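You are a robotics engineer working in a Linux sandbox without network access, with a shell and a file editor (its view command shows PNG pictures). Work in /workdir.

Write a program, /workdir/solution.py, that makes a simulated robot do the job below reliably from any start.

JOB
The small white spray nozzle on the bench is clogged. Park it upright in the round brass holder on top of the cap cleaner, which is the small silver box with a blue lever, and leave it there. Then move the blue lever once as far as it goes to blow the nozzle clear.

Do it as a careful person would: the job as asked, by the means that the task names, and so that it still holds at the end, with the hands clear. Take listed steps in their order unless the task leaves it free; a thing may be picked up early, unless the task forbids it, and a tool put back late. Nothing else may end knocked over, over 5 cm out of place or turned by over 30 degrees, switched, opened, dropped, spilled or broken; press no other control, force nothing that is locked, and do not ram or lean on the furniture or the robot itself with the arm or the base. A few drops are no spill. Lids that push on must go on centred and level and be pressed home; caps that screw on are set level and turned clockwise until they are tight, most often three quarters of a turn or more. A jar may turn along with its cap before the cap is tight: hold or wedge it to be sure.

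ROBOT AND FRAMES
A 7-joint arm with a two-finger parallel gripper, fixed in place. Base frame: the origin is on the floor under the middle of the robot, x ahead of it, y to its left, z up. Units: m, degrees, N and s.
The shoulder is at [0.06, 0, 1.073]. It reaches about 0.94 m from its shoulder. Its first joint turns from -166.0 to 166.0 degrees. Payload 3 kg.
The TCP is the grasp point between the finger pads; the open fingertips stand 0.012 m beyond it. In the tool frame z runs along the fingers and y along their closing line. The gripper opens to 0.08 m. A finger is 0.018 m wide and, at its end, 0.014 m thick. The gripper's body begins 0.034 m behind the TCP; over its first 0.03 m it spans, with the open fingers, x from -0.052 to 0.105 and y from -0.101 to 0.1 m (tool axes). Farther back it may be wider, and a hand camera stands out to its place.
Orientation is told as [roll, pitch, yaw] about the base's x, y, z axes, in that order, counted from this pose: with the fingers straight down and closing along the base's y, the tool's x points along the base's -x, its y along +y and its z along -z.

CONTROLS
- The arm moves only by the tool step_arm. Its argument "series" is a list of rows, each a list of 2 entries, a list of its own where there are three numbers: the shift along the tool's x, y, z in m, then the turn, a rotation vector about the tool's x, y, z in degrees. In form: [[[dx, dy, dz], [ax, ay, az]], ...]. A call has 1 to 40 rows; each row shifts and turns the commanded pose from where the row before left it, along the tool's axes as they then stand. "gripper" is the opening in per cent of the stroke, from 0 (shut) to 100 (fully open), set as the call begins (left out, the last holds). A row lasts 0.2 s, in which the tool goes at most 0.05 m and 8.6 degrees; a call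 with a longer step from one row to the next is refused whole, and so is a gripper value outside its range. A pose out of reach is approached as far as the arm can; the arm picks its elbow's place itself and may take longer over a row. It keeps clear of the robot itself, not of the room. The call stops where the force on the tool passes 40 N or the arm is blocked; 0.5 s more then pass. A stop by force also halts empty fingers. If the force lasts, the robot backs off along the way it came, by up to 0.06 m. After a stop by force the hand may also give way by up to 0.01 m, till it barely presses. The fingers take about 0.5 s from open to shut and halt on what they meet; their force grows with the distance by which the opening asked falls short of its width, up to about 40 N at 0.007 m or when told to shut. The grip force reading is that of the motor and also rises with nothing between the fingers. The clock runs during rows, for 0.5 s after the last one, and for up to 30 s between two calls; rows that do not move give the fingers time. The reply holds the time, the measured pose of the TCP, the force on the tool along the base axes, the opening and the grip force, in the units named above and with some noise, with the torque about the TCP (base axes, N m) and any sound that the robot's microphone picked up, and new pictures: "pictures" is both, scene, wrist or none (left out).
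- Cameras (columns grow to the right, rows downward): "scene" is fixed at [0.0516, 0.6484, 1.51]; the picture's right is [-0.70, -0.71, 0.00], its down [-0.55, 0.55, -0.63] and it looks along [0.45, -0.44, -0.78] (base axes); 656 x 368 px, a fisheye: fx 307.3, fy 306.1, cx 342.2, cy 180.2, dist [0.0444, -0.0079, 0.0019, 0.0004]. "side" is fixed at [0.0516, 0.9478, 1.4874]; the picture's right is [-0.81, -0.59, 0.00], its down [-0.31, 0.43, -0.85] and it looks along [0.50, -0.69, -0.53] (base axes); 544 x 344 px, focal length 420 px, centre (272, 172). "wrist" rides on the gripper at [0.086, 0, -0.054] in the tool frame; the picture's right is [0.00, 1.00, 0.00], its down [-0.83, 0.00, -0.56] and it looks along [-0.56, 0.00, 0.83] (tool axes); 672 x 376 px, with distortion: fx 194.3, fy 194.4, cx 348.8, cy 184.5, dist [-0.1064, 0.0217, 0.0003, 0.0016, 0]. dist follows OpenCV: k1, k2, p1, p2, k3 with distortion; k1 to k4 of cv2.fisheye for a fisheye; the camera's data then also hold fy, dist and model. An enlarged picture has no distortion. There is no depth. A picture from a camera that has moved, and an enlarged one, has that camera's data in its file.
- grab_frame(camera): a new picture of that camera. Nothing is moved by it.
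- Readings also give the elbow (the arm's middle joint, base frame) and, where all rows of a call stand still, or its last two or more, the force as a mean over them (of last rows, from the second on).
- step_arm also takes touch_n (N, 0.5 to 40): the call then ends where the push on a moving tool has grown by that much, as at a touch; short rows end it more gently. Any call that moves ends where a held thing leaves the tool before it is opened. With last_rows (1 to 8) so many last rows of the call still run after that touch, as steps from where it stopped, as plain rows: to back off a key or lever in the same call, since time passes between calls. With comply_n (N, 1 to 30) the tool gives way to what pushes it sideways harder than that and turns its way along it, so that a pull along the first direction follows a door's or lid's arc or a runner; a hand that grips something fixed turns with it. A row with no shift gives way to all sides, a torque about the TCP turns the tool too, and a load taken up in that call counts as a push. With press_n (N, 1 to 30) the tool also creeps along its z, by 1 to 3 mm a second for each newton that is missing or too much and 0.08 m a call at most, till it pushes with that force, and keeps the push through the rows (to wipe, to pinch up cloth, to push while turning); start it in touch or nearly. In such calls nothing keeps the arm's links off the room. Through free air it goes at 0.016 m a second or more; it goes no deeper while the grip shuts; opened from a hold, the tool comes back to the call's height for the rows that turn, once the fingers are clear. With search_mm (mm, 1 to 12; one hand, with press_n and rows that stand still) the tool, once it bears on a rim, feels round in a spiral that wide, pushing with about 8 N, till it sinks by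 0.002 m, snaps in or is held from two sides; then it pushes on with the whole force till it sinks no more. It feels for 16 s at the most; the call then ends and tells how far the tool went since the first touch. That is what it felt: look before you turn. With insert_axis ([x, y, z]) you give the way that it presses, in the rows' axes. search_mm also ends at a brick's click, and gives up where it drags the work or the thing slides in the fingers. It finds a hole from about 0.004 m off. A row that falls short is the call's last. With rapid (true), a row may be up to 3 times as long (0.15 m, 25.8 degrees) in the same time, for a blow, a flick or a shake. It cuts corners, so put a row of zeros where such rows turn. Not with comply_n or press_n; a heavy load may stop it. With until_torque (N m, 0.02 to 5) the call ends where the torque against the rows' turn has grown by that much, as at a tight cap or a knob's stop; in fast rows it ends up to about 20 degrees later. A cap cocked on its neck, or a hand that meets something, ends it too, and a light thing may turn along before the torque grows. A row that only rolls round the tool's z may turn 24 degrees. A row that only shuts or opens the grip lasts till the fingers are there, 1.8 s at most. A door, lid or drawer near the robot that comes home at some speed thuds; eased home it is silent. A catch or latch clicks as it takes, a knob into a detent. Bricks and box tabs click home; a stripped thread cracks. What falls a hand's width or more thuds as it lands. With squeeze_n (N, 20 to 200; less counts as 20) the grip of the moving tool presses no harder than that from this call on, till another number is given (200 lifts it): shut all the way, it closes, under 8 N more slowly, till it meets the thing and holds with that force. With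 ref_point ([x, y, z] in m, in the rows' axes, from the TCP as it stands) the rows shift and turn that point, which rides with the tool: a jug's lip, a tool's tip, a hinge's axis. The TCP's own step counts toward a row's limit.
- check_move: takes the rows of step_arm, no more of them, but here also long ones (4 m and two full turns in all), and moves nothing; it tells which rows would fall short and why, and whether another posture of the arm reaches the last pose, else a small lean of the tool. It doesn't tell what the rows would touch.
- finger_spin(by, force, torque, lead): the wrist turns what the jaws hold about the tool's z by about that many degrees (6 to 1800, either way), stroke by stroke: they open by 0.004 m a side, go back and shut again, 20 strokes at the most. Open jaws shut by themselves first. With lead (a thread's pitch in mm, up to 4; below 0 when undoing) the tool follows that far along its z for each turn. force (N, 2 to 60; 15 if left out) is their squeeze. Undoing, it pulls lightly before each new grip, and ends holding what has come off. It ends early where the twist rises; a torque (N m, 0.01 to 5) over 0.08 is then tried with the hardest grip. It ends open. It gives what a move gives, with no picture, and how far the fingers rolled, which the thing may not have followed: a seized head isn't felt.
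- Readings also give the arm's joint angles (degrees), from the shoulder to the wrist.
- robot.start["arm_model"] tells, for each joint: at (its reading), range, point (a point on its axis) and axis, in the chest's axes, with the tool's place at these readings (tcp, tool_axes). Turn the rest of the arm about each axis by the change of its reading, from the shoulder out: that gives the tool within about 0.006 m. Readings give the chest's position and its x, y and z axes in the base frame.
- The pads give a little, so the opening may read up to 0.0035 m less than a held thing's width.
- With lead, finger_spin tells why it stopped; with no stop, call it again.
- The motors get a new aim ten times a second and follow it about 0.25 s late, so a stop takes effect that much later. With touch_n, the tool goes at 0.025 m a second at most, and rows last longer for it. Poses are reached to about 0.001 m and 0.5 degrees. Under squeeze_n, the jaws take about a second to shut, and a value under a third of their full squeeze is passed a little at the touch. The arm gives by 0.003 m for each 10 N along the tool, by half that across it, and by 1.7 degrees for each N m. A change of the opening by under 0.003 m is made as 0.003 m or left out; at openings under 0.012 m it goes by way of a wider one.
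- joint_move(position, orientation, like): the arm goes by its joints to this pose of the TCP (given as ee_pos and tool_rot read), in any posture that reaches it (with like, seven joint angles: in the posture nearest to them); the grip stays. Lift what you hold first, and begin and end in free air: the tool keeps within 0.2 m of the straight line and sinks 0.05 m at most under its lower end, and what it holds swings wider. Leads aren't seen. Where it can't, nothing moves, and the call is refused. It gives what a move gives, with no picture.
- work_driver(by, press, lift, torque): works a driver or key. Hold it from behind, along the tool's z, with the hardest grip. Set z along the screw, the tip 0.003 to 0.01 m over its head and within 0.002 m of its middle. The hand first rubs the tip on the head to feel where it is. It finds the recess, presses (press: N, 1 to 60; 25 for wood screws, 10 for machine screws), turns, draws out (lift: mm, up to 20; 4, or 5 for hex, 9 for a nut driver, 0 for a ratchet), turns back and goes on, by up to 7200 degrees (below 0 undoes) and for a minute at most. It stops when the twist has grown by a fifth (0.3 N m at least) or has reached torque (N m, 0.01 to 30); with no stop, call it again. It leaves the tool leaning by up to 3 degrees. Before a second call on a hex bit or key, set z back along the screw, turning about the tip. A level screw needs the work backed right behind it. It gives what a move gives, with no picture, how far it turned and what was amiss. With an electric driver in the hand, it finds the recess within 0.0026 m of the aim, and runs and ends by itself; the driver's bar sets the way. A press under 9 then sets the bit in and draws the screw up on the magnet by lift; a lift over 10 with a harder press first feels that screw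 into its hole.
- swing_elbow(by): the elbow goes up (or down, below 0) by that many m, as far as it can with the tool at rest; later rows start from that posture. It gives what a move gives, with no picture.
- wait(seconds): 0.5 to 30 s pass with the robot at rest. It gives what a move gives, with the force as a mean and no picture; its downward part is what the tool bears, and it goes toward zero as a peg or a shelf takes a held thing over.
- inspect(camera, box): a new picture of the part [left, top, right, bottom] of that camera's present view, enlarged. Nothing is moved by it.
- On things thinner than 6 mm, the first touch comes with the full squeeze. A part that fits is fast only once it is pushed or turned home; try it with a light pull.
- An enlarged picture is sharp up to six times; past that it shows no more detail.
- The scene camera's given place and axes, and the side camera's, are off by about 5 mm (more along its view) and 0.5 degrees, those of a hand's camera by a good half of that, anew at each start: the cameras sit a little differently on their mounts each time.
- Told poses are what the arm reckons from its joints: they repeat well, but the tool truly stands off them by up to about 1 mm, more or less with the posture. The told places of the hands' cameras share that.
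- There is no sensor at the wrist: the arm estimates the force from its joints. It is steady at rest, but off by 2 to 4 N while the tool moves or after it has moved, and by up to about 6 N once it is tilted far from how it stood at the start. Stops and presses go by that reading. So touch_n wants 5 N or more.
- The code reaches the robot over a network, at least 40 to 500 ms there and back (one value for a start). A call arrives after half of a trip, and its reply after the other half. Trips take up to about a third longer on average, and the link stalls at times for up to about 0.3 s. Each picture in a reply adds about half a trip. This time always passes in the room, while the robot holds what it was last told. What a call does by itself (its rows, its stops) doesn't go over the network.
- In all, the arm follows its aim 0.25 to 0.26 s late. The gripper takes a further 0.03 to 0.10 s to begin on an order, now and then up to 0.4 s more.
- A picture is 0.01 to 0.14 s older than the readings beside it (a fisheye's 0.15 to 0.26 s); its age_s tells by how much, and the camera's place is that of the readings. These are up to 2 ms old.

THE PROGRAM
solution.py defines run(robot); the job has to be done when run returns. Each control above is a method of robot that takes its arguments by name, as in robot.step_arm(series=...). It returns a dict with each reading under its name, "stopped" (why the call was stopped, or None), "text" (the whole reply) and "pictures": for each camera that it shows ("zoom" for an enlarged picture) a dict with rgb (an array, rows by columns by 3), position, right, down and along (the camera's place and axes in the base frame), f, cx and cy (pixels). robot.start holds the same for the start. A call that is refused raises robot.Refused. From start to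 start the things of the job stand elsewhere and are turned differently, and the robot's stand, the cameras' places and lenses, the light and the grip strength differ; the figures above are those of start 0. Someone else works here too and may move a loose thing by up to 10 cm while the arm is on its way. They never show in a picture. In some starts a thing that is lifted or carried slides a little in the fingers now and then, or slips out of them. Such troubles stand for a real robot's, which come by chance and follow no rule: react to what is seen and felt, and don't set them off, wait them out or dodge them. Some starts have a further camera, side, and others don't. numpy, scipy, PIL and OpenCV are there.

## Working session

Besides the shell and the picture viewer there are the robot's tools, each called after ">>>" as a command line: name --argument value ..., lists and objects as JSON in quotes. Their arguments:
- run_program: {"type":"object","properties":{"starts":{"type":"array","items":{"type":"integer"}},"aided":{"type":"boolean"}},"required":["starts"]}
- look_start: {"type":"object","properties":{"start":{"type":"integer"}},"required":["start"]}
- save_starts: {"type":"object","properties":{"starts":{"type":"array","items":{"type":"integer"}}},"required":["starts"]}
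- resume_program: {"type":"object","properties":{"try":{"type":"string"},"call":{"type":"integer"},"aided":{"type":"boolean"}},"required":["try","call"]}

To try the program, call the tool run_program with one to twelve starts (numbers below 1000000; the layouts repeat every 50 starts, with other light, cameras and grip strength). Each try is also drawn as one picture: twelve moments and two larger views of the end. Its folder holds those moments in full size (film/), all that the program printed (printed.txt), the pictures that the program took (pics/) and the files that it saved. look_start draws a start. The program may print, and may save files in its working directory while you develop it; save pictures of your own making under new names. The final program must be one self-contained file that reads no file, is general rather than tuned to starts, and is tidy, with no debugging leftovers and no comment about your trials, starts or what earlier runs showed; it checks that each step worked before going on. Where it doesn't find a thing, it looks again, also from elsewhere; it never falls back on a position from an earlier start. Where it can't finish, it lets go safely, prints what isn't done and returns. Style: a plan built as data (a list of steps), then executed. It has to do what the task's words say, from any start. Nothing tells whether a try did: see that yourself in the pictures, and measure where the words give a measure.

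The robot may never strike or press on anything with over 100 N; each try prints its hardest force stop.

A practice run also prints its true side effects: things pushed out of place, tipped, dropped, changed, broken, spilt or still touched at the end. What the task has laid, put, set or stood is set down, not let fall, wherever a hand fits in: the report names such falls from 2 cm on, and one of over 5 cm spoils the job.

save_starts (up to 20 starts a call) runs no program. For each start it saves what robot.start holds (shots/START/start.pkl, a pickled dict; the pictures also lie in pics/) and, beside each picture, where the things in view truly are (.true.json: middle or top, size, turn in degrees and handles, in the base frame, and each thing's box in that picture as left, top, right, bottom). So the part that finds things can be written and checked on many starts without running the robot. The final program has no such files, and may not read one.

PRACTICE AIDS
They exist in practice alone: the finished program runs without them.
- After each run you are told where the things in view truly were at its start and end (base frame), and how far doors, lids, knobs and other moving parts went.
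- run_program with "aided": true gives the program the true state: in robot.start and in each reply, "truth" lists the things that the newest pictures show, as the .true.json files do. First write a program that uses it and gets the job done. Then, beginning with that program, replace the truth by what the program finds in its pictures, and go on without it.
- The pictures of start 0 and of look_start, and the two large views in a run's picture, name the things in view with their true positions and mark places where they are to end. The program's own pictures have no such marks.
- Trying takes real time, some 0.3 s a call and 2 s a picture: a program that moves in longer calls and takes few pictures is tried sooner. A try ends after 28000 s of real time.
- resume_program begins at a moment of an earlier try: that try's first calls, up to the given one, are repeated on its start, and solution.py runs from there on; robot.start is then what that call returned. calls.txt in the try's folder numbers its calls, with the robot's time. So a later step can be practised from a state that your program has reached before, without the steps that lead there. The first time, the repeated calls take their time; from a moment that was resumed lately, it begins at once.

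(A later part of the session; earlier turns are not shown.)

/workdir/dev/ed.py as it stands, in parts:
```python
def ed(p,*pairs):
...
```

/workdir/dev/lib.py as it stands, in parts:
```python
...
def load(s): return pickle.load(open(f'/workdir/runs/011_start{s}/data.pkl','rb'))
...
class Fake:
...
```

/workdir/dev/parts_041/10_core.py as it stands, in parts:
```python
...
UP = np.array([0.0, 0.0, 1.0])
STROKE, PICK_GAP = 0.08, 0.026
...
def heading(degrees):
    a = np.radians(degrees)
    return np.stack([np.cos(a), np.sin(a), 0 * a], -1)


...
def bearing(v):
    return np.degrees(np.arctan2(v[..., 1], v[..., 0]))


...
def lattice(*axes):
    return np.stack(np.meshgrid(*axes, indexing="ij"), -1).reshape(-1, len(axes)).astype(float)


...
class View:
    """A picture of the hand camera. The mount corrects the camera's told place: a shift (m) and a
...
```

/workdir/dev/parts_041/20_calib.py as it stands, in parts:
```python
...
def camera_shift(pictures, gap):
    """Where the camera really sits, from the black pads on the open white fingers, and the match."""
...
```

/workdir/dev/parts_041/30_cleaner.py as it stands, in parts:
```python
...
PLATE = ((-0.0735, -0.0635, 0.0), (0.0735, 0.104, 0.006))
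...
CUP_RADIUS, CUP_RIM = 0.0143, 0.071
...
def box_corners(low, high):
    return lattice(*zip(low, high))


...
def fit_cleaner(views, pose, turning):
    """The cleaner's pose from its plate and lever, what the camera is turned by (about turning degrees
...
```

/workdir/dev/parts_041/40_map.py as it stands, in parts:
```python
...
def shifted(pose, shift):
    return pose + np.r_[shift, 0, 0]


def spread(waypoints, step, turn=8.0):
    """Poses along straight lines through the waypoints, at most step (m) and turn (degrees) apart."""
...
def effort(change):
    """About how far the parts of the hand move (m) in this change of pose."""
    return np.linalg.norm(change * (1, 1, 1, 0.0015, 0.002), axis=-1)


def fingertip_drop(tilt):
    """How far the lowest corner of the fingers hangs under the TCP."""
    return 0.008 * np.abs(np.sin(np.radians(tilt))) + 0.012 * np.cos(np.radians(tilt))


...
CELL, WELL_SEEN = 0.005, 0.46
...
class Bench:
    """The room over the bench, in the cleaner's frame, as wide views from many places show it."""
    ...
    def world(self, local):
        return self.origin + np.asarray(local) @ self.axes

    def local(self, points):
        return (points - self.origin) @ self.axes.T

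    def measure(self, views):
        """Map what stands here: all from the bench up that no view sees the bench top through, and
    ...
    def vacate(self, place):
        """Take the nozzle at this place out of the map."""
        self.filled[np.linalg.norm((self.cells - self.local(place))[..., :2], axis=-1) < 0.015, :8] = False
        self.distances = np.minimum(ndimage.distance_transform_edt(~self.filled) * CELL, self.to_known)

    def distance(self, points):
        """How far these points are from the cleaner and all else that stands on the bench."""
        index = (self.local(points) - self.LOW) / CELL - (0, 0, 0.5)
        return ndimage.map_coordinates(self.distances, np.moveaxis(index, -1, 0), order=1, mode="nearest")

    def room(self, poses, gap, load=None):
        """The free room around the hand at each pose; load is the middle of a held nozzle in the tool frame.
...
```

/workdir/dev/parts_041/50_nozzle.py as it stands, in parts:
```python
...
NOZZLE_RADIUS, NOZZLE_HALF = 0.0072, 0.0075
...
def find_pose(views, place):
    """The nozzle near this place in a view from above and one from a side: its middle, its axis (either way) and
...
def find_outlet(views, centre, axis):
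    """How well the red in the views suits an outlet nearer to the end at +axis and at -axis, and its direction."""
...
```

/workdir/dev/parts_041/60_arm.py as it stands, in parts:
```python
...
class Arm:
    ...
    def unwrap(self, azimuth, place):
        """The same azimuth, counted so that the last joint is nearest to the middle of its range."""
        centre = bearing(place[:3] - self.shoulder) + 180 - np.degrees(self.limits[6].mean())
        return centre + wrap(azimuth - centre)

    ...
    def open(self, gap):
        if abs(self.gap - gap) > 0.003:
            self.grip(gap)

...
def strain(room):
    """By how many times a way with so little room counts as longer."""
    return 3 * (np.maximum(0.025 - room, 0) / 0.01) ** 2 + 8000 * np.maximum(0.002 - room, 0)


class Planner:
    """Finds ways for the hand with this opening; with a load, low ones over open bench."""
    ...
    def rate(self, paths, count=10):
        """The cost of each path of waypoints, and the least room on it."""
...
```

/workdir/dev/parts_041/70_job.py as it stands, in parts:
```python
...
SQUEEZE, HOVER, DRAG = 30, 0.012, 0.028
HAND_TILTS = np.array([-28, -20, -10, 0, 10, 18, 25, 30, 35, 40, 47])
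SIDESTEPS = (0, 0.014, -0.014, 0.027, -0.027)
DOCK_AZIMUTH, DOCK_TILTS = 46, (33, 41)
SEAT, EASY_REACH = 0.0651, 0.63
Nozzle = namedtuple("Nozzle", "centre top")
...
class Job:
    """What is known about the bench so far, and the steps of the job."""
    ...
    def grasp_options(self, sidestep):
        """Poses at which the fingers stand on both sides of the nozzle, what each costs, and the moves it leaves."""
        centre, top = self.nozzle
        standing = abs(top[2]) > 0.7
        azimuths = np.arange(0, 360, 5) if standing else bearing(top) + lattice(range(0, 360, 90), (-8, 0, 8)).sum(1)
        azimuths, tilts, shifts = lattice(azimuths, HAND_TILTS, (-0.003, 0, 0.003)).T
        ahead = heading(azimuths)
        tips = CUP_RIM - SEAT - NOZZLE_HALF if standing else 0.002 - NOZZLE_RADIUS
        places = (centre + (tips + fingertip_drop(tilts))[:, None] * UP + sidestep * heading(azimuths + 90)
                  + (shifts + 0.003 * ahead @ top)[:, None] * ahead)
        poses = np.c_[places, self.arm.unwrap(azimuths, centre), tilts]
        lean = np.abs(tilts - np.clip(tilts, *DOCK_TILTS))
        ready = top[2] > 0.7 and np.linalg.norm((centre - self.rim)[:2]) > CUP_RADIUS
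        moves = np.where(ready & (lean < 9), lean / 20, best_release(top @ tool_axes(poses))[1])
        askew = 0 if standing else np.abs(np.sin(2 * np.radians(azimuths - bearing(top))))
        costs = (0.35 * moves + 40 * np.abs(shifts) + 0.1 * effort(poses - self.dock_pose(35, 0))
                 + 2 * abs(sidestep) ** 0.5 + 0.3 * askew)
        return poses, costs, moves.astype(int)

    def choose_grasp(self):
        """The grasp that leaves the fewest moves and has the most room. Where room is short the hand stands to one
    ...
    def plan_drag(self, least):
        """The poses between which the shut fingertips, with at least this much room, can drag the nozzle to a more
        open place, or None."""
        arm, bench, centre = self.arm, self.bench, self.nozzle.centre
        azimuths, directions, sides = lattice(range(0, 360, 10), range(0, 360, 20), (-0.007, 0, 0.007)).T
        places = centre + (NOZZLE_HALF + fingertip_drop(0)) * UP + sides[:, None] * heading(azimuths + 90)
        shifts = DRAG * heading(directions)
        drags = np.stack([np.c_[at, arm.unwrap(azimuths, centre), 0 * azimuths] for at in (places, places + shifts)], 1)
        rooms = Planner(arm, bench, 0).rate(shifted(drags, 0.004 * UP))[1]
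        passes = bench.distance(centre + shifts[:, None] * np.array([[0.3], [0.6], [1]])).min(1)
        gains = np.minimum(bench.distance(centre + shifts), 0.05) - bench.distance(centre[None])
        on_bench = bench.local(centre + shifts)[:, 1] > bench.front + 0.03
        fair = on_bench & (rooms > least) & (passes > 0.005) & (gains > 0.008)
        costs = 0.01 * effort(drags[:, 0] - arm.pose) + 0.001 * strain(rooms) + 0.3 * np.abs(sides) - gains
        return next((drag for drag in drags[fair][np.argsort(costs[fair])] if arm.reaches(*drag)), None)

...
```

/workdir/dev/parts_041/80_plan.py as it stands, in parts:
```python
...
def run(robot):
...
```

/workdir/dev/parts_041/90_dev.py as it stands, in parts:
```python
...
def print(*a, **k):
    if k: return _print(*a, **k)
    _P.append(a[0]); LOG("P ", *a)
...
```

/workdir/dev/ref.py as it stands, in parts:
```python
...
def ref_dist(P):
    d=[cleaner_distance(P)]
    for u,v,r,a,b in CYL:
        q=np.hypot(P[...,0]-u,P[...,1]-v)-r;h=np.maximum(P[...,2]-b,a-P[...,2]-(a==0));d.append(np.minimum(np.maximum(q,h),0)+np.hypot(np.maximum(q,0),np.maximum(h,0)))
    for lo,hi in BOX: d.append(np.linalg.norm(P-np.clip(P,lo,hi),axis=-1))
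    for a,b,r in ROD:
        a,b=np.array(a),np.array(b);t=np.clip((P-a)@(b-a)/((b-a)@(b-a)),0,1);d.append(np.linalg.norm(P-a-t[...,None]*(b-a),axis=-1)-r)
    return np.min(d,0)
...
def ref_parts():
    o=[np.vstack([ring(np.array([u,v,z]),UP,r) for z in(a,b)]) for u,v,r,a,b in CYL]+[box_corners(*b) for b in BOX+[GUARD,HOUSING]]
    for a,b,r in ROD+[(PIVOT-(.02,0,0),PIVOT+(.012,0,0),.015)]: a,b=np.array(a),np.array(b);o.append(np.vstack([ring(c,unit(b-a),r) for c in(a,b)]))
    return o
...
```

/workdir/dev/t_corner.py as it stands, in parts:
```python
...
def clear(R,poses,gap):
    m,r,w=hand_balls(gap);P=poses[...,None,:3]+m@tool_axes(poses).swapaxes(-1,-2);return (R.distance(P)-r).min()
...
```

View /workdir/dev/seq.png

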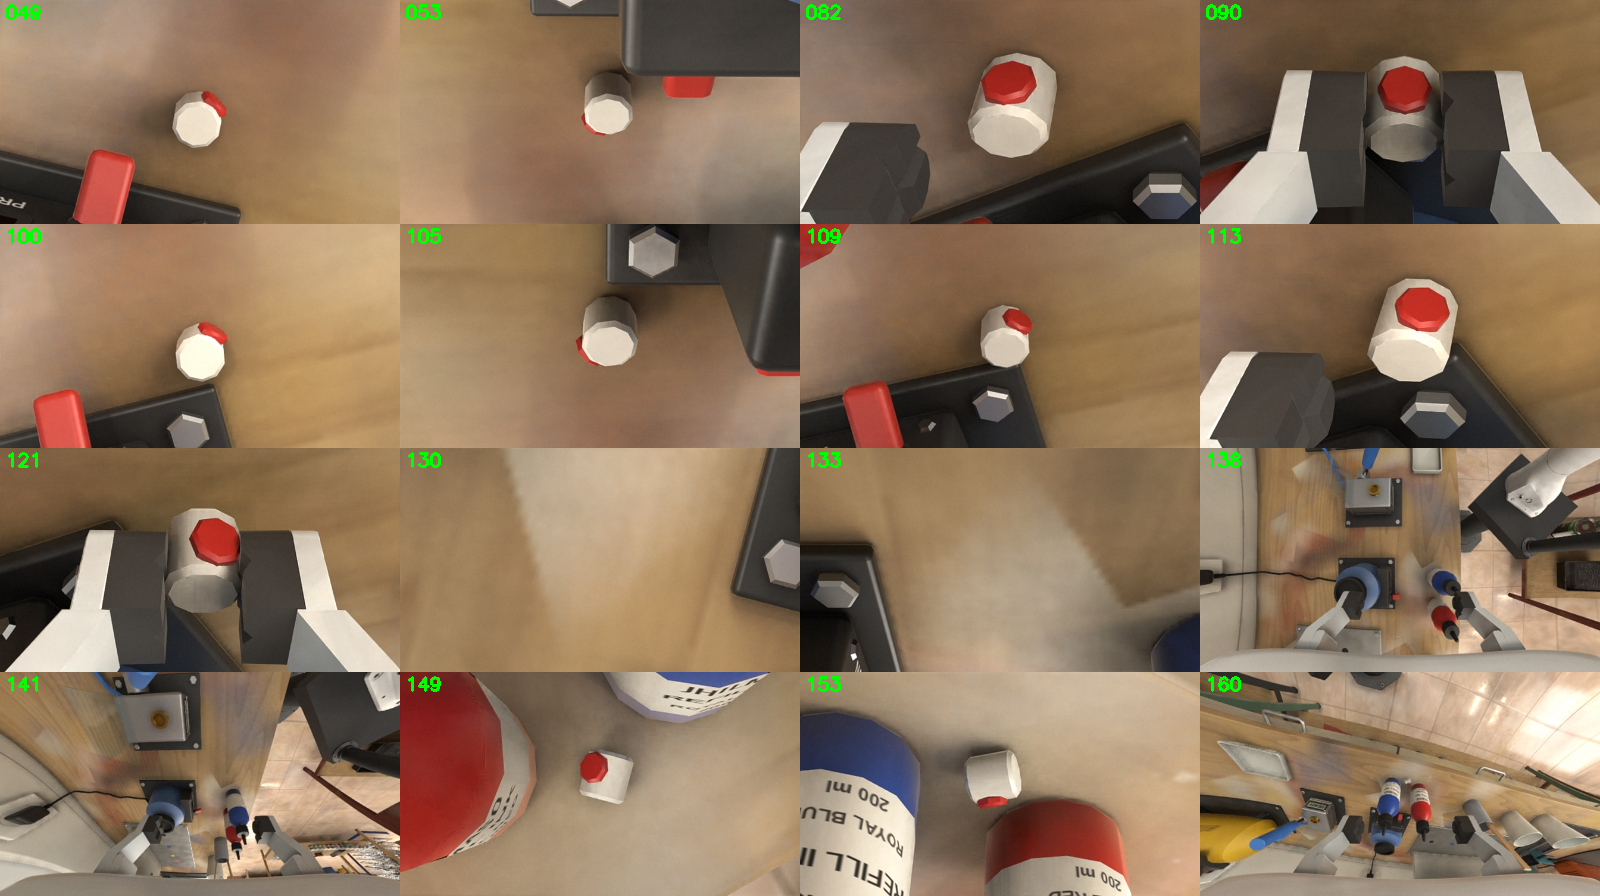

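```bash
cd /workdir/dev && cat parts/90_dev.py && cat lib.py | head -70 && cat ref.py | head -60; ls /workdir/runs | tail -70 | tr '\n' ' '
```

```text
# ================= development tail
import pickle, time, traceback
_L = open("log.txt", "w")
_T = {}
_REC = []
_S = {"t": 0}
np.set_printoptions(precision=4, suppress=True, linewidth=200)
def LOG(*a):
    print(f"[{_S['t']:6.1f}]", *a, file=_L, flush=True)
def _mm(v): return (np.asarray(v) * 1e3).round(1).tolist()
class _Robot:
    def __init__(s, r):
        s.r = r; s.start = r.start; s.Refused = r.Refused; s.n = 0; s.truth(r.start)
    def truth(s, rep):
        t = rep.get("truth")
        if t:
            _T.update({x["name"]: x for x in (t if isinstance(t, list) else t["things"])})
    def __getattr__(s, name):
        def call(**kw):
            rep = getattr(s.r, name)(**kw); s.n += 1; s.truth(rep); _S["t"] = rep.get("time_s", _S["t"])
            if name == "check_move":
                if "fall short" in rep["text"]: LOG("   chk", rep["text"][:160])
            elif name in ("swing_elbow", "joint_move"):
                LOG("   swing", name, kw.get("by"), rep["ee_pos"], rep["tool_rot"], rep["joint angles"], rep["stopped"] or "")
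            elif name == "step_arm":
                o = {k: v for k, v in kw.items() if k not in ("series", "pictures")}
                LOG("   call", s.n, len(kw["series"]), o, rep["ee_pos"], rep["tool_rot"], "F", rep["wrist_force"], "gap", rep["finger_gap"], rep["joint angles"], rep["stopped"] or "",
                    *[l for l in rep["text"].split("\n") if "heard" in l or "short" in l])
            elif name == "wait":
                LOG("   wait F", rep["wrist_force"], {k: v for k, v in _T.get("cap cleaner air lever", {}).items() if "turn" in k or "angle" in k or "at" == k})
            elif rep.get("pictures"):
                p = dict(list(rep["pictures"].values())[0]); p["rgb"] = cv2.imencode(".png", np.asarray(p["rgb"], np.uint8))[1]
                _REC.append(dict(n=s.n, tag=_S.get("tag"), pic=p, mount=_S["job"].arm.mount.copy(), truth=_T.get("clogged nozzle")))
                LOG("   pic", len(_REC) - 1, name)
            return rep
        return call
def _wrap(owner, name, show=None):
    f = owner[name] if isinstance(owner, dict) else getattr(owner, name)
    def g(*a, **k):
        old = _S.get("tag"); t = time.process_time()
        if owner is Job: _S["tag"] = name; _S["job"] = a[0]; LOG(">", name)
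        try:
            r = f(*a, **k)
        except Trouble as e:
            LOG("! ", name, e); raise
        finally:
            _S["tag"] = old
        if show:
            try: LOG("= ", name, show(r, *a), f"cpu {time.process_time() - t:.1f}")
            except Exception as e: LOG("= ", name, "??", e)
        return r
    if isinstance(owner, dict): owner[name] = g
    else: setattr(owner, name, g)
    return f, g
def _tn(c):
    t = _T.get("clogged nozzle")
    return f"err{_mm(c - t['centre'])}t{t.get('tilt')}" if t else ""
def _loc(p): return _mm(_S["job"].bench.local(p[:3]))
def _pose(p): j = _S["job"]; return _loc(p), round(p[3] - j.bench.yaw) % 360, round(p[4])
G = globals()
_wrap(G, "spot_cleaner", lambda r, *a: r)
_wrap(G, "fit_cleaner", lambda r, *a: r)
_wrap(G, "camera_shift", lambda r, *a: r)
_wrap(G, "fit_cup", lambda r, v, rim: (_mm(r[0] - rim), r[1], _mm(r[0] - _T["cap cleaner spigot"]["top"]) if "cap cleaner spigot" in _T else ""))
_wrap(G, "find_pose", lambda r, *a: [(_loc(c), ax.round(2).tolist(), round(float(m), 2), _tn(c)) for c, ax, m in r])
_wrap(G, "find_outlet", lambda r, *a: {k: (round(float(v[0]), 2), None if v[1] is None else v[1].round(1).tolist()) for k, v in zip((1, -1), r)})
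_wrap(Planner, "way", lambda r, s, g: (_pose(r[-1]), "room", _mm(s.room(r[[0, -1]])), _mm(s.rate(r[None])[1]), "z", [int(_loc(p)[2]) for p in r]))
_wrap(Bench, "find_dish", lambda r, s, *a: (_mm(s.local(r[:3])), r[3], _T.get("clogged caps dish", {}).get("centre"), r))
_map = {}
for _n, _sh in dict(find_cleaner=None, map_bench=lambda r, j: (j.bench.front, j.cleaner), measure_holder=None, find_nozzle=None, present_nozzle=None, pick_up=None, park=None,
                    check_parked=None, work_lever=None, clear_hand=None, let_go=None, take=None, drag=None, plan_drag=lambda r, j, *a: r is not None and (_pose(r[0]), _pose(r[1]), _mm(j.bench.room(r, 0))), set_down=None, look_round=None, survey=None,
                    in_holder=lambda r, j: r and (_loc(r.centre), _tn(r.centre)), examine=lambda r, j, p, *a: (_loc(p), r and (_loc(r.centre), r.top.round(2).tolist())),
                    white_things=lambda r, *a: [np.round(_loc(p)).astype(int).tolist() for p in r[:6]],
                    choose_grasp=lambda r, j: (_pose(r.pose), int(r.moves), 'gap', _mm(r.gap), 'room', _mm(j.bench.room(r.pose, r.gap)), round(float(r.cost), 2)),
                    check_place=lambda r, j: (_mm(r - j.nozzle.centre), _tn(r)),
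                    check_load=lambda r, j: (_mm(j.load.centre), _tn(j.arm.pose[:3] + j.arm.axes @ j.load.centre)),
                    lower_and_release=lambda r, *a: r).items():
    _f, _g = _wrap(Job, _n, _sh); _map[_f] = _g
PLAN = [s._replace(action=_map[s.action], after_failure=_map[s.after_failure]) for s in PLAN]
_fit = fit_nozzle
def fit_nozzle(views, *a):
    r = _fit(views, *a)
    if len(views) == 1: LOG("   fit1", r[1].round(2), round(r[2], 2))
    return r
_match = match_nozzle
def match_nozzle(view, c, axes, span):
    r = _match(view, c, axes, span)
    if len(axes) == 1: LOG("   match1", round(r[0][0], 2))
    return r
_run = run
_print = print
_P = []
def print(*a, **k):
    if k: return _print(*a, **k)
    _P.append(a[0]); LOG("P ", *a)
def run(robot):
    try:
        _run(_Robot(robot))
    except Exception:
        traceback.print_exc(); traceback.print_exc(file=_L); _L.flush()
    j = _S["job"]
    _print(_S["t"], len(_P) - 1, _P[-1][-30:] if _P else "")
    pickle.dump(dict(rec=_REC, cleaner=j.cleaner, rim=j.rim, truth=_T, filled=None if j.bench is None else np.packbits(j.bench.filled)), open("data.pkl", "wb"))
import glob, pickle, json, sys, numpy as np, cv2, time
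np.set_printoptions(precision=4,suppress=True,linewidth=170)
for f in sorted(glob.glob('/workdir/dev/parts/[0-8]*.py')): exec(compile(open(f).read(),f,'exec'))
SURV=[0,1,5,7,9,16,21,28,29,39]
def load(s): return pickle.load(open(f'/workdir/runs/011_start{s}/data.pkl','rb'))
def truth(rep): return {t['name']:t for t in (rep['truth'] if isinstance(rep['truth'],list) else rep['truth']['things'])}
def alltruth(data):
    T={}
    for tag,r in data:
        if r.get('truth'): T.update(truth(r))
    return T
def pic(rep): return rep['pictures'].get('zoom') or rep['pictures']['wrist']
def draw(view,parts,col=(0,255,0),im=None,k=1):
    im=cv2.resize(view.rgb,None,fx=k,fy=k,interpolation=cv2.INTER_CUBIC) if im is None else im
    for c in parts:
        h=cv2.convexHull(((view.project(c[0] if isinstance(c,tuple) else c)+.5)*k-.5).astype(np.float32))
        cv2.polylines(im,[(h*16).astype(np.int32)],True,col,1,cv2.LINE_AA,4)
    return im
def mont(ims,cols,out='/tmp/m.png',sc=1):
    ims=[cv2.resize(i,None,fx=sc,fy=sc,interpolation=cv2.INTER_AREA if sc<1 else cv2.INTER_CUBIC) if sc!=1 else i for i in ims]
    ims=[np.dstack([i]*3) if i.ndim==2 else i for i in ims]
    h=max(i.shape[0] for i in ims);w=max(i.shape[1] for i in ims)
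    W=np.zeros((h*((len(ims)+cols-1)//cols),w*cols,3),np.uint8)
    for k,i in enumerate(ims): W[h*(k//cols):h*(k//cols)+i.shape[0],w*(k%cols):w*(k%cols)+i.shape[1]]=i
    cv2.imwrite(out,W[...,::-1])
def crop(view,im,P,w,k=1):
    u,v=((view.project(np.array(P))+.5)*k).astype(int);im=cv2.copyMakeBorder(im,w*3,w*3,w*3,w*3,0);return im[max(v+2*w,0):v+4*w,max(u+2*w,0):u+4*w].copy()
def frame_of(T):
    sp=np.array(T['cap cleaner spigot']['top']);a=np.radians(T['cap cleaner spigot']['yaw']+90);U=np.array([np.cos(a),np.sin(a),0])
    U2=np.array(T['cap cleaner air lever']['axis'])
    if U@U2<0.9: U=U2/np.linalg.norm(U2)
    return np.array([sp[0],sp[1],.88]),U,np.cross(UP,U)
def jet(x): return cv2.applyColorMap(np.clip(np.nan_to_num(x)*255,0,255).astype(np.uint8),cv2.COLORMAP_TURBO)[...,::-1]
def top(a): return np.ascontiguousarray(a.swapaxes(0,1)[::-1])
def mount_of(D): return np.r_[camera_shift([pic(r) for t,r in D[:4]],.08)[0],0,0,0]
def run_data(name):
    d=pickle.load(open(glob.glob(f'/workdir/runs/{name}/data.pkl')[0],'rb'))
    for r in d['rec']:
        r['pic']['rgb']=cv2.imdecode(r['pic']['rgb'],1); r['view']=View(r['pic'],r['mount'])
    return d
def bench_of(d):
    B=Bench(d['cleaner']);B.filled=np.unpackbits(d['filled'])[:np.prod(B.SHAPE)].reshape(B.SHAPE).astype(bool);B.front=-.243;B.to_known=B.to_cleaner;B.vacate(B.origin);return B
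def label(im,t): im=np.ascontiguousarray(im);cv2.putText(im,str(t),(4,24),0,.8,(255,0,255),2);return im
class Fake:
    def __init__(s,n): s.start=pickle.load(open(f'/workdir/shots/{n%50}/start.pkl','rb'))
def job_of(name,n,ee,rot,q,gap=.026):
    d=run_data(name);j=Job(Fake(n));j.cleaner=d['cleaner'];j.rim=d['rim'];j.bench=bench_of(d)
    j.arm.note({'ee_pos':ee,'tool_rot':rot,'joint angles':q,'finger_gap':gap,'wrist_force':[0,0,0]},j.arm.unwrap(rot[2]+180,np.array(ee)));return j
from lib import *
# reference geometry for offline checks only
CYL=[(u,-.16,r,z0,z1) for u in(-.22,-.30) for r,z0,z1 in((.025,0,.112),(.019,.112,.121),(.014,.121,.141),(.005,.141,.162))]
CYL+=[(-.24,.04,.055,0,.06),(-.24,.04,.045,.06,.078),(-.24,.04,.031,.078,.11),(-.5,-.14,.027,0,.09),(-.6,-.12,.035,0,.08)]
BOX=[((-.312,-.045,0),(-.168,.108,.006)),((-.288,-.04,0),(-.192,0,.045)),((-.277,-.0615,.017),(-.265,-.04,.03)),((-.72,.0,0),(-.38,.3,.006)),((-.72,.07,0),(-.40,.3,.37)),((.19,.062,0),(.53,.26,.008)),((.28,.095,0),(.5,.22,.22))]
ROD=[((.24,.15,.07),(.47,.15,.07),.062),((.03,.074,.03),(.05,.115,.02),.005),((.05,.115,.02),(.12,.15,.03),.005),((.12,.15,.03),(.18,.15,.07),.005),((-.5,-.14,0),(-.5,-.09,.21),.008),((-.5,-.14,0),(-.53,-.18,.21),.008)]
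def ref_dist(P):
    d=[cleaner_distance(P)]
    for u,v,r,a,b in CYL:
        q=np.hypot(P[...,0]-u,P[...,1]-v)-r;h=np.maximum(P[...,2]-b,a-P[...,2]-(a==0));d.append(np.minimum(np.maximum(q,h),0)+np.hypot(np.maximum(q,0),np.maximum(h,0)))
    for lo,hi in BOX: d.append(np.linalg.norm(P-np.clip(P,lo,hi),axis=-1))
    for a,b,r in ROD:
        a,b=np.array(a),np.array(b);t=np.clip((P-a)@(b-a)/((b-a)@(b-a)),0,1);d.append(np.linalg.norm(P-a-t[...,None]*(b-a),axis=-1)-r)
    return np.min(d,0)
class Ref(Bench):
    def distance(s,p): return ref_dist(s.local(p))
def ref_parts():
    o=[np.vstack([ring(np.array([u,v,z]),UP,r) for z in(a,b)]) for u,v,r,a,b in CYL]+[box_corners(*b) for b in BOX+[GUARD,HOUSING]]
    for a,b,r in ROD+[(PIVOT-(.02,0,0),PIVOT+(.012,0,0),.015)]: a,b=np.array(a),np.array(b);o.append(np.vstack([ring(c,unit(b-a),r) for c in(a,b)]))
    return o
if __name__=='__main__':
    CAL=pickle.load(open('cal.pkl','rb'));ims=[]
    for s,ks in((29,(6,14,16)),(1,(5,10,16))):
        D=load(s);mo,pose=CAL[s];B=Bench(pose);W=[View(pic(r),mo) for t,r in D if 'wrist' in r['pictures']]
        for k in ks:
            v=W[k];im=draw(v,[B.world(c) for c in ref_parts() if v.holds(v.project(B.world(c)),-60).all()],k=2.4);ims.append(crop(v,im,B.world([-.25,-.03,.03] if s==29 else [.12,.07,.03]),310,2.4))
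    mont(ims,3)
031_start49 032_start47 032_start48 034_start47 035_start148 035_start47 035_start79 035_start97 035_start98 037_start397 037_start447 037_start497 037_start78 037_start97 037_start99 038_start397 039_start397 041_start1047 041_start397 041_start449 041_start597 041_start747 042_start600 042_start601 042_start602 042_start603 042_start604 042_start605 042_start607 042_start612 042_start618 042_start619 042_start621 042_start626 043_start656 043_start658 043_start659 043_start660 043_start661 043_start663 043_start664 043_start665 043_start666 043_start667 043_start670 043_start672 044_start673 044_start674 044_start675 044_start677 044_start680 044_start681 044_start682 044_start683 044_start684 044_start685 044_start686 044_start687 045_start2029 045_start2047 045_start2048 045_start688 045_start689 045_start690 045_start691 045_start692 045_start693 045_start694 045_start695 045_start696 
```

```bash
cd /workdir/dev && cat ../runs/045_start2029/pics/013_wrist.json; echo; cat ../runs/045_start2029/pics/017_zoom.json; echo; cat t_corner3.py
```

```text
{"position": [0.4185, 0.1209, 1.2563], "right": [-0.708, 0.7062, -0.0037], "down": [0.5799, 0.5845, 0.5675], "along": [0.403, 0.3996, -0.8234], "f": 194.3, "cx": 348.8, "cy": 184.5, "fy": 194.4, "dist": [-0.1064, 0.0217, 0.0003, 0.0016, 0], "model": "radial", "age_s": 0.022}
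{"position": [0.2616, 0.2749, 1.257], "right": [-0.7126, 0.7015, -0.0027], "down": [0.5812, 0.5925, 0.5579], "along": [0.3929, 0.3961, -0.8299], "f": 537.0, "cx": 181.7, "cy": 153.8, "age_s": 0.036}
from t_corner import *
def why(B,pose,gap,n=3):
    m,r,w=hand_balls(gap);P=pose[:3]+m@tool_axes(pose).T;q=(B.distance(P)-r)/w
    return ' | '.join(f"{q[k]*1e3:.0f} ball{(m[k]*1e3).round().astype(int)} at{(B.local(P[k])*1e3).round().astype(int)}" for k in np.argsort(q)[:n])
if __name__=='__main__':
  j,B,R=setup('032_start48',np.array((-.291,-.063,.0075)))
  p=B.world(np.array([-292,-62,7.5])/1e3)
  for az,ox,oy in((105,0,.008),(105,-.004,.008),(95,0,.008),(235,0,-.008),(250,0,-.008)):
    a=az+B.yaw;P=np.r_[p+(NOZZLE_HALF+.012)*UP+ox*heading(a)+oy*heading(a+90),a,0];print(az,ox,oy,why(B,P,0),'\n    ref',why(R,P,0,2))
  f=B.filled;i0,j0=((np.array([-.40,-.20])-B.LOW[:2])/CELL).round().astype(int)
  h=np.where(f.any(-1),f.shape[2]-np.argmax(f[...,::-1],-1),0)
  for j in range(j0+56,j0-1,-1): print('%4d '%round(B.cells[0,j,1]*1e3)+''.join('%3d'%h[i,j] if h[i,j] else '  .' for i in range(i0,i0+48)))
  print('     '+''.join('%-6d'%round(B.cells[i,0,0]*1e3) for i in range(i0,i0+48,2)))
```

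```bash
cd /workdir/dev && cat > clean.py <<'EOF'
from t_corner3 import *
import os
def cpic(run,n):
    f=glob.glob(f'/workdir/runs/{run}/pics/{n:03d}_[wz]*.png')[0];p=json.load(open(f[:-3]+'json'));p['rgb']=cv2.imread(f)[...,::-1].copy();return p
def csetup(run,wide,close,extra,guess):
    c=f'/tmp/cs_{run}.pkl'
    if os.path.exists(c): mo,pose=pickle.load(open(c,'rb'))
    else:
        mo=np.r_[camera_shift([cpic(run,n) for n in (2,5,7)],.08)[0],0,0,0]
        pose,turn,share=fit_cleaner([View(cpic(run,n),mo) for n in close+wide],np.array(guess),.15);mo[3:]+=turn;pickle.dump((mo,pose),open(c,'wb'))
    j=Job(Fake(int(run.split('start')[1])));j.cleaner=pose;j.arm.mount=mo;B=j.bench=Bench(pose);B.measure([View(cpic(run,n),mo) for n in wide+extra]);j.rim=B.world(CUP_RIM*UP)
    return j,B,Ref(pose),mo
def s2029(): return csetup('045_start2029',[13,16,19,23,26,28,31,35,39],[17,20,29,33,40],[58,62,65,69,72,76,157,160,164,167,171,174],[.368,.537,.88,-45])
def heights(B,u0,v0,nu=48,nv=56):
  f=B.filled;i0,j0=((np.array([u0,v0])-B.LOW[:2])/CELL).round().astype(int)
  h=np.where(f.any(-1),f.shape[2]-np.argmax(f[...,::-1],-1),0)
  for j in range(j0+nv,j0-1,-1): print('%4d '%round(B.cells[0,j,1]*1e3)+''.join('%3d'%h[i,j] if h[i,j] else '  .' for i in range(i0,i0+nu)))
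  print('     '+''.join('%-6d'%round(B.cells[i,0,0]*1e3) for i in range(i0,i0+nu,2)))
if __name__=='__main__':
    j,B,R,mo=s2029();print(j.cleaner,B.front)
    V=[View(cpic('045_start2029',n),mo) for n in (149,153)]
    place=np.array([.052,.59,.891]);c,ax,m=max(find_pose(V,place),key=lambda f:f[2]);print(B.local(c),ax@B.axes.T,m,bearing(ax)-B.yaw,find_outlet(V,c,ax))
    B.vacate(c);heights(B,-.36,-.24,40,26)
    for az in range(0,360,15):
        row=[]
        for t in list(HAND_TILTS)+[55,62]:
            p=np.r_[c+(0.002-NOZZLE_RADIUS+fingertip_drop(t))*UP,j.arm.unwrap(az+B.yaw,c),t]
            row.append('%4.0f/%-4.0f'%(1e3*B.room(p,PICK_GAP),1e3*clear(R,p[None],PICK_GAP)))
        print('%3d'%az,*row)
EOF
python3 clean.py
```

```text
[  0.3669   0.5361   0.8802 -45.2356] -0.24000000000000002
[-0.259  -0.1857  0.0064] [ 0.7021  0.712  -0.006 ] 0.8007242608070374 45.40276502153853 [Outlet(match=np.float64(0.5830650870041016), out=array([0.0031, 0.5868, 0.8097])), Outlet(match=np.float64(0.3193557330662702), out=array([0.0031, 0.5868, 0.8097]))]
-110   .  .  .  .  .  .  .  .  .  .  .  .  .  .  .  .  .  .  .  .  .  .  .  .  .  .  .  .  .  .  .  .  .  .  .  .  .  .  .  .
-115   .  .  .  .  .  .  .  .  .  .  .  .  .  .  .  .  .  .  .  .  .  .  .  .  .  .  .  .  .  .  .  .  .  .  .  .  .  .  .  .
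-120   .  .  .  .  .  .  .  .  .  .  .  .  .  .  .  .  .  .  .  .  .  .  .  .  .  .  .  .  .  .  .  .  .  .  .  .  .  .  .  .
-125   .  .  .  .  .  .  .  .  .  .  .  .  .  .  .  .  .  .  .  .  .  .  .  .  .  .  .  .  .  .  .  .  .  .  .  .  .  .  .  .
-130   .  .  .  .  .  .  .  .  .  . 22 23 23 23 21 22 20  .  .  .  .  .  .  .  .  . 20 21 21 21  .  .  .  .  .  .  .  .  .  .
-135   .  .  .  .  .  .  .  . 22 23 23 24 24 24 24 24 24 23  .  .  .  .  .  . 20 22 22 22 22 22 22 22 21  .  .  .  .  .  .  .
-140   .  .  .  .  .  .  . 19 22 23 23 24 25 26 26 26 26 26 25  .  .  .  . 21 22 23 23 29 29 29 28 22 22 21  .  .  .  .  .  .
-145   .  .  .  .  .  . 19 22 22 23 30 30 30 30 30 29 26 26 25  .  .  .  . 22 23 23 30 30 30 30 30 29 23 23  .  .  .  .  .  .
-150   .  .  .  .  .  . 19 22 22 29 31 31 31 31 31 30 26 26 25  .  .  .  . 22 23 30 32 32 32 32 32 31 27 23 19  .  .  .  .  .
-155   .  .  .  .  .  . 19 22 22 29 31 33 34 34 33 31 26 26 25  .  .  .  . 22 23 30 32 34 34 34 33 31 29 23 21  .  .  .  .  .
-160   .  .  .  .  .  . 20 22 22 29 31 33 34 34 34 31 26 26 25  .  .  .  . 22 23 30 32 34 34 34 33 31 29 23 21  .  .  .  .  .
-165   .  .  .  .  .  . 20 22 22 29 30 33 34 34 34 31 26 26 25  .  .  .  . 22 23 30 32 34 34 34 33 31 29 23 21  .  .  .  .  .
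-170   .  .  .  .  .  . 19 22 22 28 30 31 31 32 31 30 26 26 24  .  .  .  . 22 23 30 32 32 32 31 31 31 29 22 19  .  .  .  .  .
-175   .  .  .  .  .  . 18 22 22 23 29 30 30 31 29 29 26 26 24  .  .  .  . 22 23 23 29 30 31 31 31 24 23 22  .  .  .  .  .  .
-180   .  .  .  .  .  . 18 21 22 23 23 24 25 25 25 25 25 24 23  .  .  .  .  . 22 22 23 23 24 24 24 24 23 21  .  .  .  .  .  .
-185   .  .  .  .  .  .  . 17 20 23 23 23 24 24 24 24 24 23  .  .  .  .  .  . 19 21 22 22 22 22 22 22  .  .  .  .  .  .  .  .
-190   .  .  .  .  .  .  .  . 19 22 22 22 23 23 23 23 23  .  .  .  .  .  .  .  .  . 20 20 20 20  .  .  .  .  .  .  .  .  .  .
-195   .  .  .  .  .  .  .  .  .  .  .  .  .  .  .  .  .  .  .  .  .  .  .  .  .  .  .  .  .  .  .  .  .  .  .  .  .  .  .  .
-200   .  .  .  .  .  .  .  .  .  .  .  .  .  .  .  .  .  .  .  .  .  .  .  .  .  .  .  .  .  .  .  .  .  .  .  .  .  .  .  .
-205   .  .  .  .  .  .  .  .  .  .  .  .  .  .  .  .  .  .  .  .  .  .  .  .  .  .  .  .  .  .  .  .  .  .  .  .  .  .  .  .
-210   .  .  .  .  .  .  .  .  .  .  .  .  .  .  .  .  .  .  .  .  .  .  .  .  .  .  .  .  .  .  .  .  .  .  .  .  .  .  .  .
-215   .  .  .  .  .  .  .  .  .  .  .  .  .  .  .  .  .  .  .  .  .  .  .  .  .  .  .  .  .  .  .  .  .  .  .  .  .  .  .  .
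-220   .  .  .  .  .  .  .  .  .  .  .  .  .  .  .  .  .  .  .  .  .  .  .  .  .  .  .  .  .  .  .  .  .  .  .  .  .  .  .  .
-225   .  .  .  .  .  .  .  .  .  .  .  .  .  .  .  .  .  .  .  .  .  .  .  .  .  .  .  .  .  .  .  .  .  .  .  .  .  .  .  .
-230   .  .  .  .  .  .  .  .  .  .  .  .  .  .  .  .  .  .  .  .  .  .  .  .  .  .  .  .  .  .  .  .  .  .  .  .  .  .  .  .
-235   .  .  .  .  .  .  .  .  .  .  .  .  .  .  .  .  .  .  .  .  .  .  .  .  .  .  .  .  .  .  .  .  .  .  .  .  .  .  .  .
-240   .  .  .  .  .  .  .  .  .  .  .  .  .  .  .  .  .  .  .  .  .  .  .  .  .  .  .  .  .  .  .  .  .  .  .  .  .  .  .  .
     -360  -350  -340  -330  -320  -310  -300  -290  -280  -270  -260  -250  -240  -230  -220  -210  -200  -190  -180  -170  
  0  -37/-41   -37/-36   -35/-31   -26/-18   -36/-30   -37/-36   -37/-40   -35/-41   -32/-40   -31/-41   -45/-39   -47/-36   -48/-34 
 15  -48/-43   -48/-47   -38/-35   -26/-18   -31/-28   -29/-37   -27/-41   -27/-42   -26/-41   -22/-38   -22/-32   -22/-31   -22/-30 
 30  -48/-50   -48/-56   -41/-37   -26/-24   -26/-35   -22/-43   -22/-42   -22/-37   -22/-35   -22/-35   -22/-31   -22/-26   -22/-22 
 45  -48/-46   -48/-52   -39/-36   -26/-34   -22/-40   -22/-36   -22/-31   -22/-29   -22/-26   -22/-22   -20/-18   -20/-15   -20/-14 
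 60  -41/-43   -44/-41   -35/-34   -26/-38   -22/-32   -22/-25   -22/-21   -21/-17   -20/-14   -20/-10   -20/-8    -20/-6    -20/-5  
 75  -28/-37   -34/-37   -30/-40   -26/-32   -22/-21   -20/-15   -20/-9    -20/-7    -20/-6    -20/-7    -20/-5    -20/-5    -20/-5  
 90  -30/-42   -33/-43   -30/-35   -26/-21   -20/-10   -20/-5    -20/-5    -20/-6    -20/-6    -20/-6    -20/-6    -20/-6    -20/-6  
105  -37/-38   -41/-39   -34/-41   -26/-32   -22/-21   -20/-15   -20/-9    -20/-7    -20/-7    -20/-7    -20/-7    -20/-7    -20/-7  
120  -43/-43   -43/-39   -37/-36   -26/-40   -22/-32   -22/-25   -20/-20   -20/-17   -20/-13   -20/-11   -20/-9    -20/-7    -20/-6  
135  -47/-46   -48/-50   -38/-34   -26/-36   -22/-41   -22/-35   -22/-31   -22/-28   -22/-25   -20/-22   -20/-17   -20/-16   -20/-14 
150  -48/-52   -48/-56   -41/-35   -26/-26   -24/-37   -22/-45   -22/-41   -22/-36   -22/-37   -22/-34   -22/-29   -18/-24   -14/-22 
165  -47/-43   -48/-47   -41/-34   -26/-18   -30/-30   -27/-37   -26/-41   -24/-42   -22/-39   -22/-36   -22/-30   -22/-30   -21/-28 
180  -36/-41   -37/-36   -36/-30   -26/-18   -35/-31   -37/-36   -37/-41   -36/-40   -33/-41   -28/-41   -22/-37   -22/-34   -22/-35 
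195  -27/-42   -29/-38   -31/-28   -26/-29   -38/-35   -47/-46   -47/-45   -47/-43   -40/-40   -36/-41   -29/-41   -22/-37   -22/-34 
210  -22/-39   -22/-44   -26/-35   -26/-30   -41/-37   -48/-54   -48/-55   -48/-46   -45/-43   -42/-41   -33/-44   -23/-41   -22/-37 
225  -22/-30   -22/-34   -22/-40   -26/-34   -39/-36   -48/-50   -48/-50   -48/-45   -42/-41   -40/-37   -33/-38   -22/-35   -22/-35 
240  -22/-19   -22/-24   -22/-32   -26/-38   -35/-34   -43/-41   -42/-41   -39/-44   -33/-42   -31/-46   -24/-42   -22/-36   -22/-33 
255  -20/-7    -20/-13   -22/-21   -26/-32   -30/-40   -34/-39   -30/-38   -28/-38   -26/-38   -22/-36   -22/-32   -24/-31   -42/-30 
270  -20/-5    -20/-5    -20/-10   -26/-21   -30/-35   -32/-41   -33/-45   -28/-41   -22/-36   -22/-36   -22/-34   -27/-29   -48/-36 
285  -20/-7    -20/-13   -22/-21   -26/-32   -34/-41   -39/-40   -41/-40   -35/-39   -29/-40   -25/-38   -22/-34   -22/-29   -22/-29 
300  -20/-18   -22/-24   -22/-32   -26/-40   -37/-36   -42/-39   -47/-40   -41/-44   -39/-40   -34/-44   -24/-42   -22/-37   -22/-35 
315  -22/-30   -22/-33   -22/-41   -26/-36   -38/-34   -48/-48   -48/-50   -45/-45   -43/-42   -42/-38   -34/-38   -23/-36   -22/-34 
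330  -22/-38   -22/-45   -24/-37   -26/-28   -41/-35   -48/-52   -48/-56   -48/-48   -42/-45   -42/-41   -35/-45   -27/-43   -22/-39 
345  -25/-42   -26/-38   -30/-30   -26/-28   -41/-34   -47/-46   -48/-46   -44/-44   -37/-41   -36/-39   -48/-41   -48/-39   -48/-35 
```

```bash
cd /workdir/dev && nproc && cat > t_cov.py <<'EOF'
import os
os.environ['OMP_NUM_THREADS']='1';os.environ['OPENBLAS_NUM_THREADS']='1'
from clean import *
from multiprocessing import Pool
cv2.setNumThreads(0)
j,B,R,mo=s2029();f0=B.filled.copy()
rng=np.random.default_rng(1);C=[]
while len(C)<int(sys.argv[2]):
    u,v,h=rng.uniform(-.42,.2),rng.uniform(-.232,.08),rng.uniform(0,360)
    d=ref_dist(np.array([u,v,.007]))
    if .008<d<.06: C.append((u,v,h))
def one(c):
    u,v,h=c;p=B.world(np.array([u,v,.007]));B.filled=f0.copy();B.vacate(p);j.nozzle=Nozzle(p,heading(h+B.yaw));t=time.process_time()
    g=j.choose_grasp();dr=j.plan_drag(max(g.room-.003,-.004)) if g.room<.006 else None
    if dr is not None: return c,'drag',B.room(spread(dr,.004),0).min(),clear(R,spread(dr,.004),0),dr[0],time.process_time()-t
    if g.pose is None: return c,'none',0,0,None,time.process_time()-t
    ask=abs(np.sin(2*np.radians(g.pose[3]-h-B.yaw)))>.4
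    return c,'askew' if ask else 'grasp',g.room,clear(R,np.array([g.pose,shifted(g.pose,HOVER*UP)]),g.gap),g.pose,time.process_time()-t
with Pool(os.cpu_count()) as P: res=P.map(one,C,4)
pickle.dump(res,open(f'/tmp/cov_{sys.argv[1]}.pkl','wb'))
im=np.full((700,1300,3),255,np.uint8);px=lambda u,v:(int((u+.44)*2000),int((.1-v)*2000))
for c in ref_parts()+[box_corners(*PLATE)]: cv2.polylines(im,[cv2.convexHull(np.array([px(*q[:2]) for q in c]))],True,(120,120,120))
for (u,v,h),k,room,true,pose,t in res:
    col={'none':(0,0,255),'drag':(255,0,0),'grasp':(0,170,0),'askew':(0,170,255)}[k];d=.006*heading(h)
    if k=='drag' and pose[4]!=0: col=(255,0,255)
    cv2.line(im,px(u-d[0],v-d[1]),px(u+d[0],v+d[1]),col,3)
    if true<0: cv2.circle(im,px(u,v),15,(0,0,0))
cv2.imwrite(f'/tmp/cov_{sys.argv[1]}.png',im)
for k in('grasp','askew','drag','none'):
    r=[x for x in res if x[1]==k];print(k,len(r),'true<0:',sum(x[3]<0 for x in r),'cpu max %.1f'%max([x[5] for x in r]+[0]))
EOF
time python3 t_cov.py a 400
```

```text
2
grasp 331 true<0: 72 cpu max 8.4
askew 0 true<0: 0 cpu max 0.0
drag 46 true<0: 3 cpu max 4.8
none 23 true<0: 0 cpu max 5.1
real	3m20.144s
user	6m6.833s
sys	0m6.599s
```

View /tmp/cov_a.png

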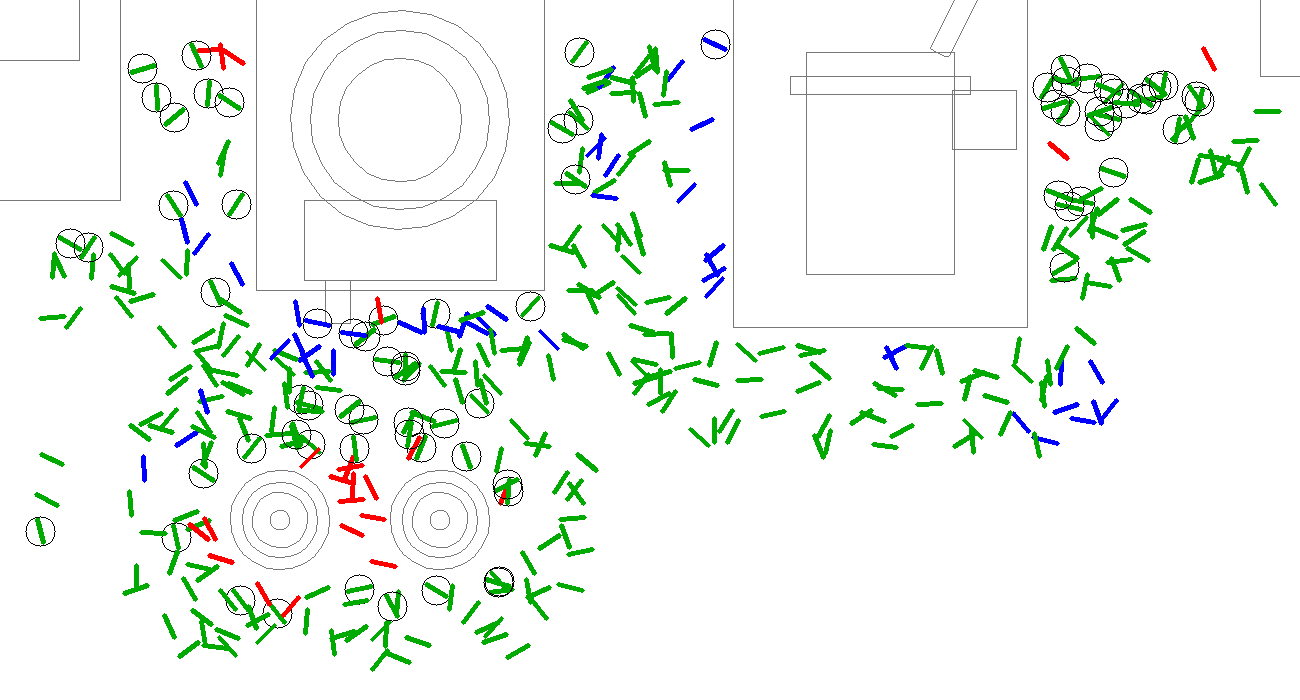

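```bash
cd /workdir/dev && cat > /tmp/e.py <<'EOF'
import sys; sys.path.insert(0,'/workdir/dev')
from ed import ed
ed('70_job.py',
'''SIDESTEPS = (0, 0.014, -0.014, 0.027, -0.027)
''','''SIDESTEPS, SLANTS = (0, 0.014, -0.014, 0.027, -0.027), (-25, -8, 0, 8, 25, 45)
''',
'''        azimuths = np.arange(0, 360, 5) if standing else bearing(top) + lattice(range(0, 360, 90), (-8, 0, 8)).sum(1)
''','''        azimuths = np.arange(0, 360, 5) if standing else bearing(top) + lattice(range(0, 360, 90), SLANTS).sum(1)
''',
'''                 + 2 * abs(sidestep) ** 0.5 + 0.3 * askew)
''','''                 + 2 * abs(sidestep) ** 0.5 + 0.3 * askew + 0.7 * (askew > 0.5))
''',
('''        azimuths, directions, sides = lattice(range(0, 360, 10)''','''        return next((drag for drag'''),
'''        shifts = DRAG * heading(np.arange(0, 360, 20))
        passes = bench.distance(centre + shifts[:, None] * np.array([[0.3], [0.6], [1]])).min(1)
        gains = np.minimum(bench.distance(centre + shifts), 0.05) - bench.distance(centre[None])
        fair = (bench.local(centre + shifts)[:, 1] > bench.front + 0.025) & (passes > 0.005) & (gains > 0.008)
        azimuths, tilts, sides, which = lattice(range(0, 360, 10), (0, 30), (-0.007, 0, 0.007), np.flatnonzero(fair)).T
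        shifts, gains = shifts[which.astype(int)], gains[which.astype(int)]
        places = centre + (NOZZLE_HALF + fingertip_drop(tilts))[:, None] * UP + sides[:, None] * heading(azimuths + 90)
        drags = np.stack([np.c_[at, arm.unwrap(azimuths, centre), tilts] for at in (places, places + shifts)], 1)
        rooms = Planner(arm, bench, 0).rate(shifted(drags, 0.004 * UP))[1]
        costs = 0.01 * effort(drags[:, 0] - arm.pose) + 0.001 * (strain(rooms) + tilts) + 0.3 * np.abs(sides) - gains
        fair = rooms > least
''')
EOF
cat ed.py; python3 /tmp/e.py; grep -n "def plan_drag" -A 20 parts/70_job.py
```

```text
def ed(p,*pairs):
    p='/workdir/dev/parts/'+p;s=open(p).read()
    for a,b in zip(pairs[::2],pairs[1::2]):
        if isinstance(a,tuple):
            assert s.count(a[0])==1,(a[0],s.count(a[0]));i=s.index(a[0]);j=s.index(a[1],i+1) if a[1] else len(s);s=s[:i]+b+s[j:]
        else:
            assert s.count(a)==1,(a,s.count(a));s=s.replace(a,b)
    open(p,'w').write(s)
312:    def plan_drag(self, least):
313-        """The poses between which the shut fingertips, with at least this much room, can drag the nozzle to a more
314-        open place, or None."""
315-        arm, bench, centre = self.arm, self.bench, self.nozzle.centre
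316-        shifts = DRAG * heading(np.arange(0, 360, 20))
317-        passes = bench.distance(centre + shifts[:, None] * np.array([[0.3], [0.6], [1]])).min(1)
318-        gains = np.minimum(bench.distance(centre + shifts), 0.05) - bench.distance(centre[None])
319-        fair = (bench.local(centre + shifts)[:, 1] > bench.front + 0.025) & (passes > 0.005) & (gains > 0.008)
320-        azimuths, tilts, sides, which = lattice(range(0, 360, 10), (0, 30), (-0.007, 0, 0.007), np.flatnonzero(fair)).T
321-        shifts, gains = shifts[which.astype(int)], gains[which.astype(int)]
322-        places = centre + (NOZZLE_HALF + fingertip_drop(tilts))[:, None] * UP + sides[:, None] * heading(azimuths + 90)
323-        drags = np.stack([np.c_[at, arm.unwrap(azimuths, centre), tilts] for at in (places, places + shifts)], 1)
324-        rooms = Planner(arm, bench, 0).rate(shifted(drags, 0.004 * UP))[1]
325-        costs = 0.01 * effort(drags[:, 0] - arm.pose) + 0.001 * (strain(rooms) + tilts) + 0.3 * np.abs(sides) - gains
326-        fair = rooms > least
327-        return next((drag for drag in drags[fair][np.argsort(costs[fair])] if arm.reaches(*drag)), None)
328-
329-    def drag(self, first, last):
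330-        """Bear lightly on top of the nozzle at the first pose and take it along toward the last."""
331-        arm, self.handled = self.arm, True
332-        arm.grip(0)
```

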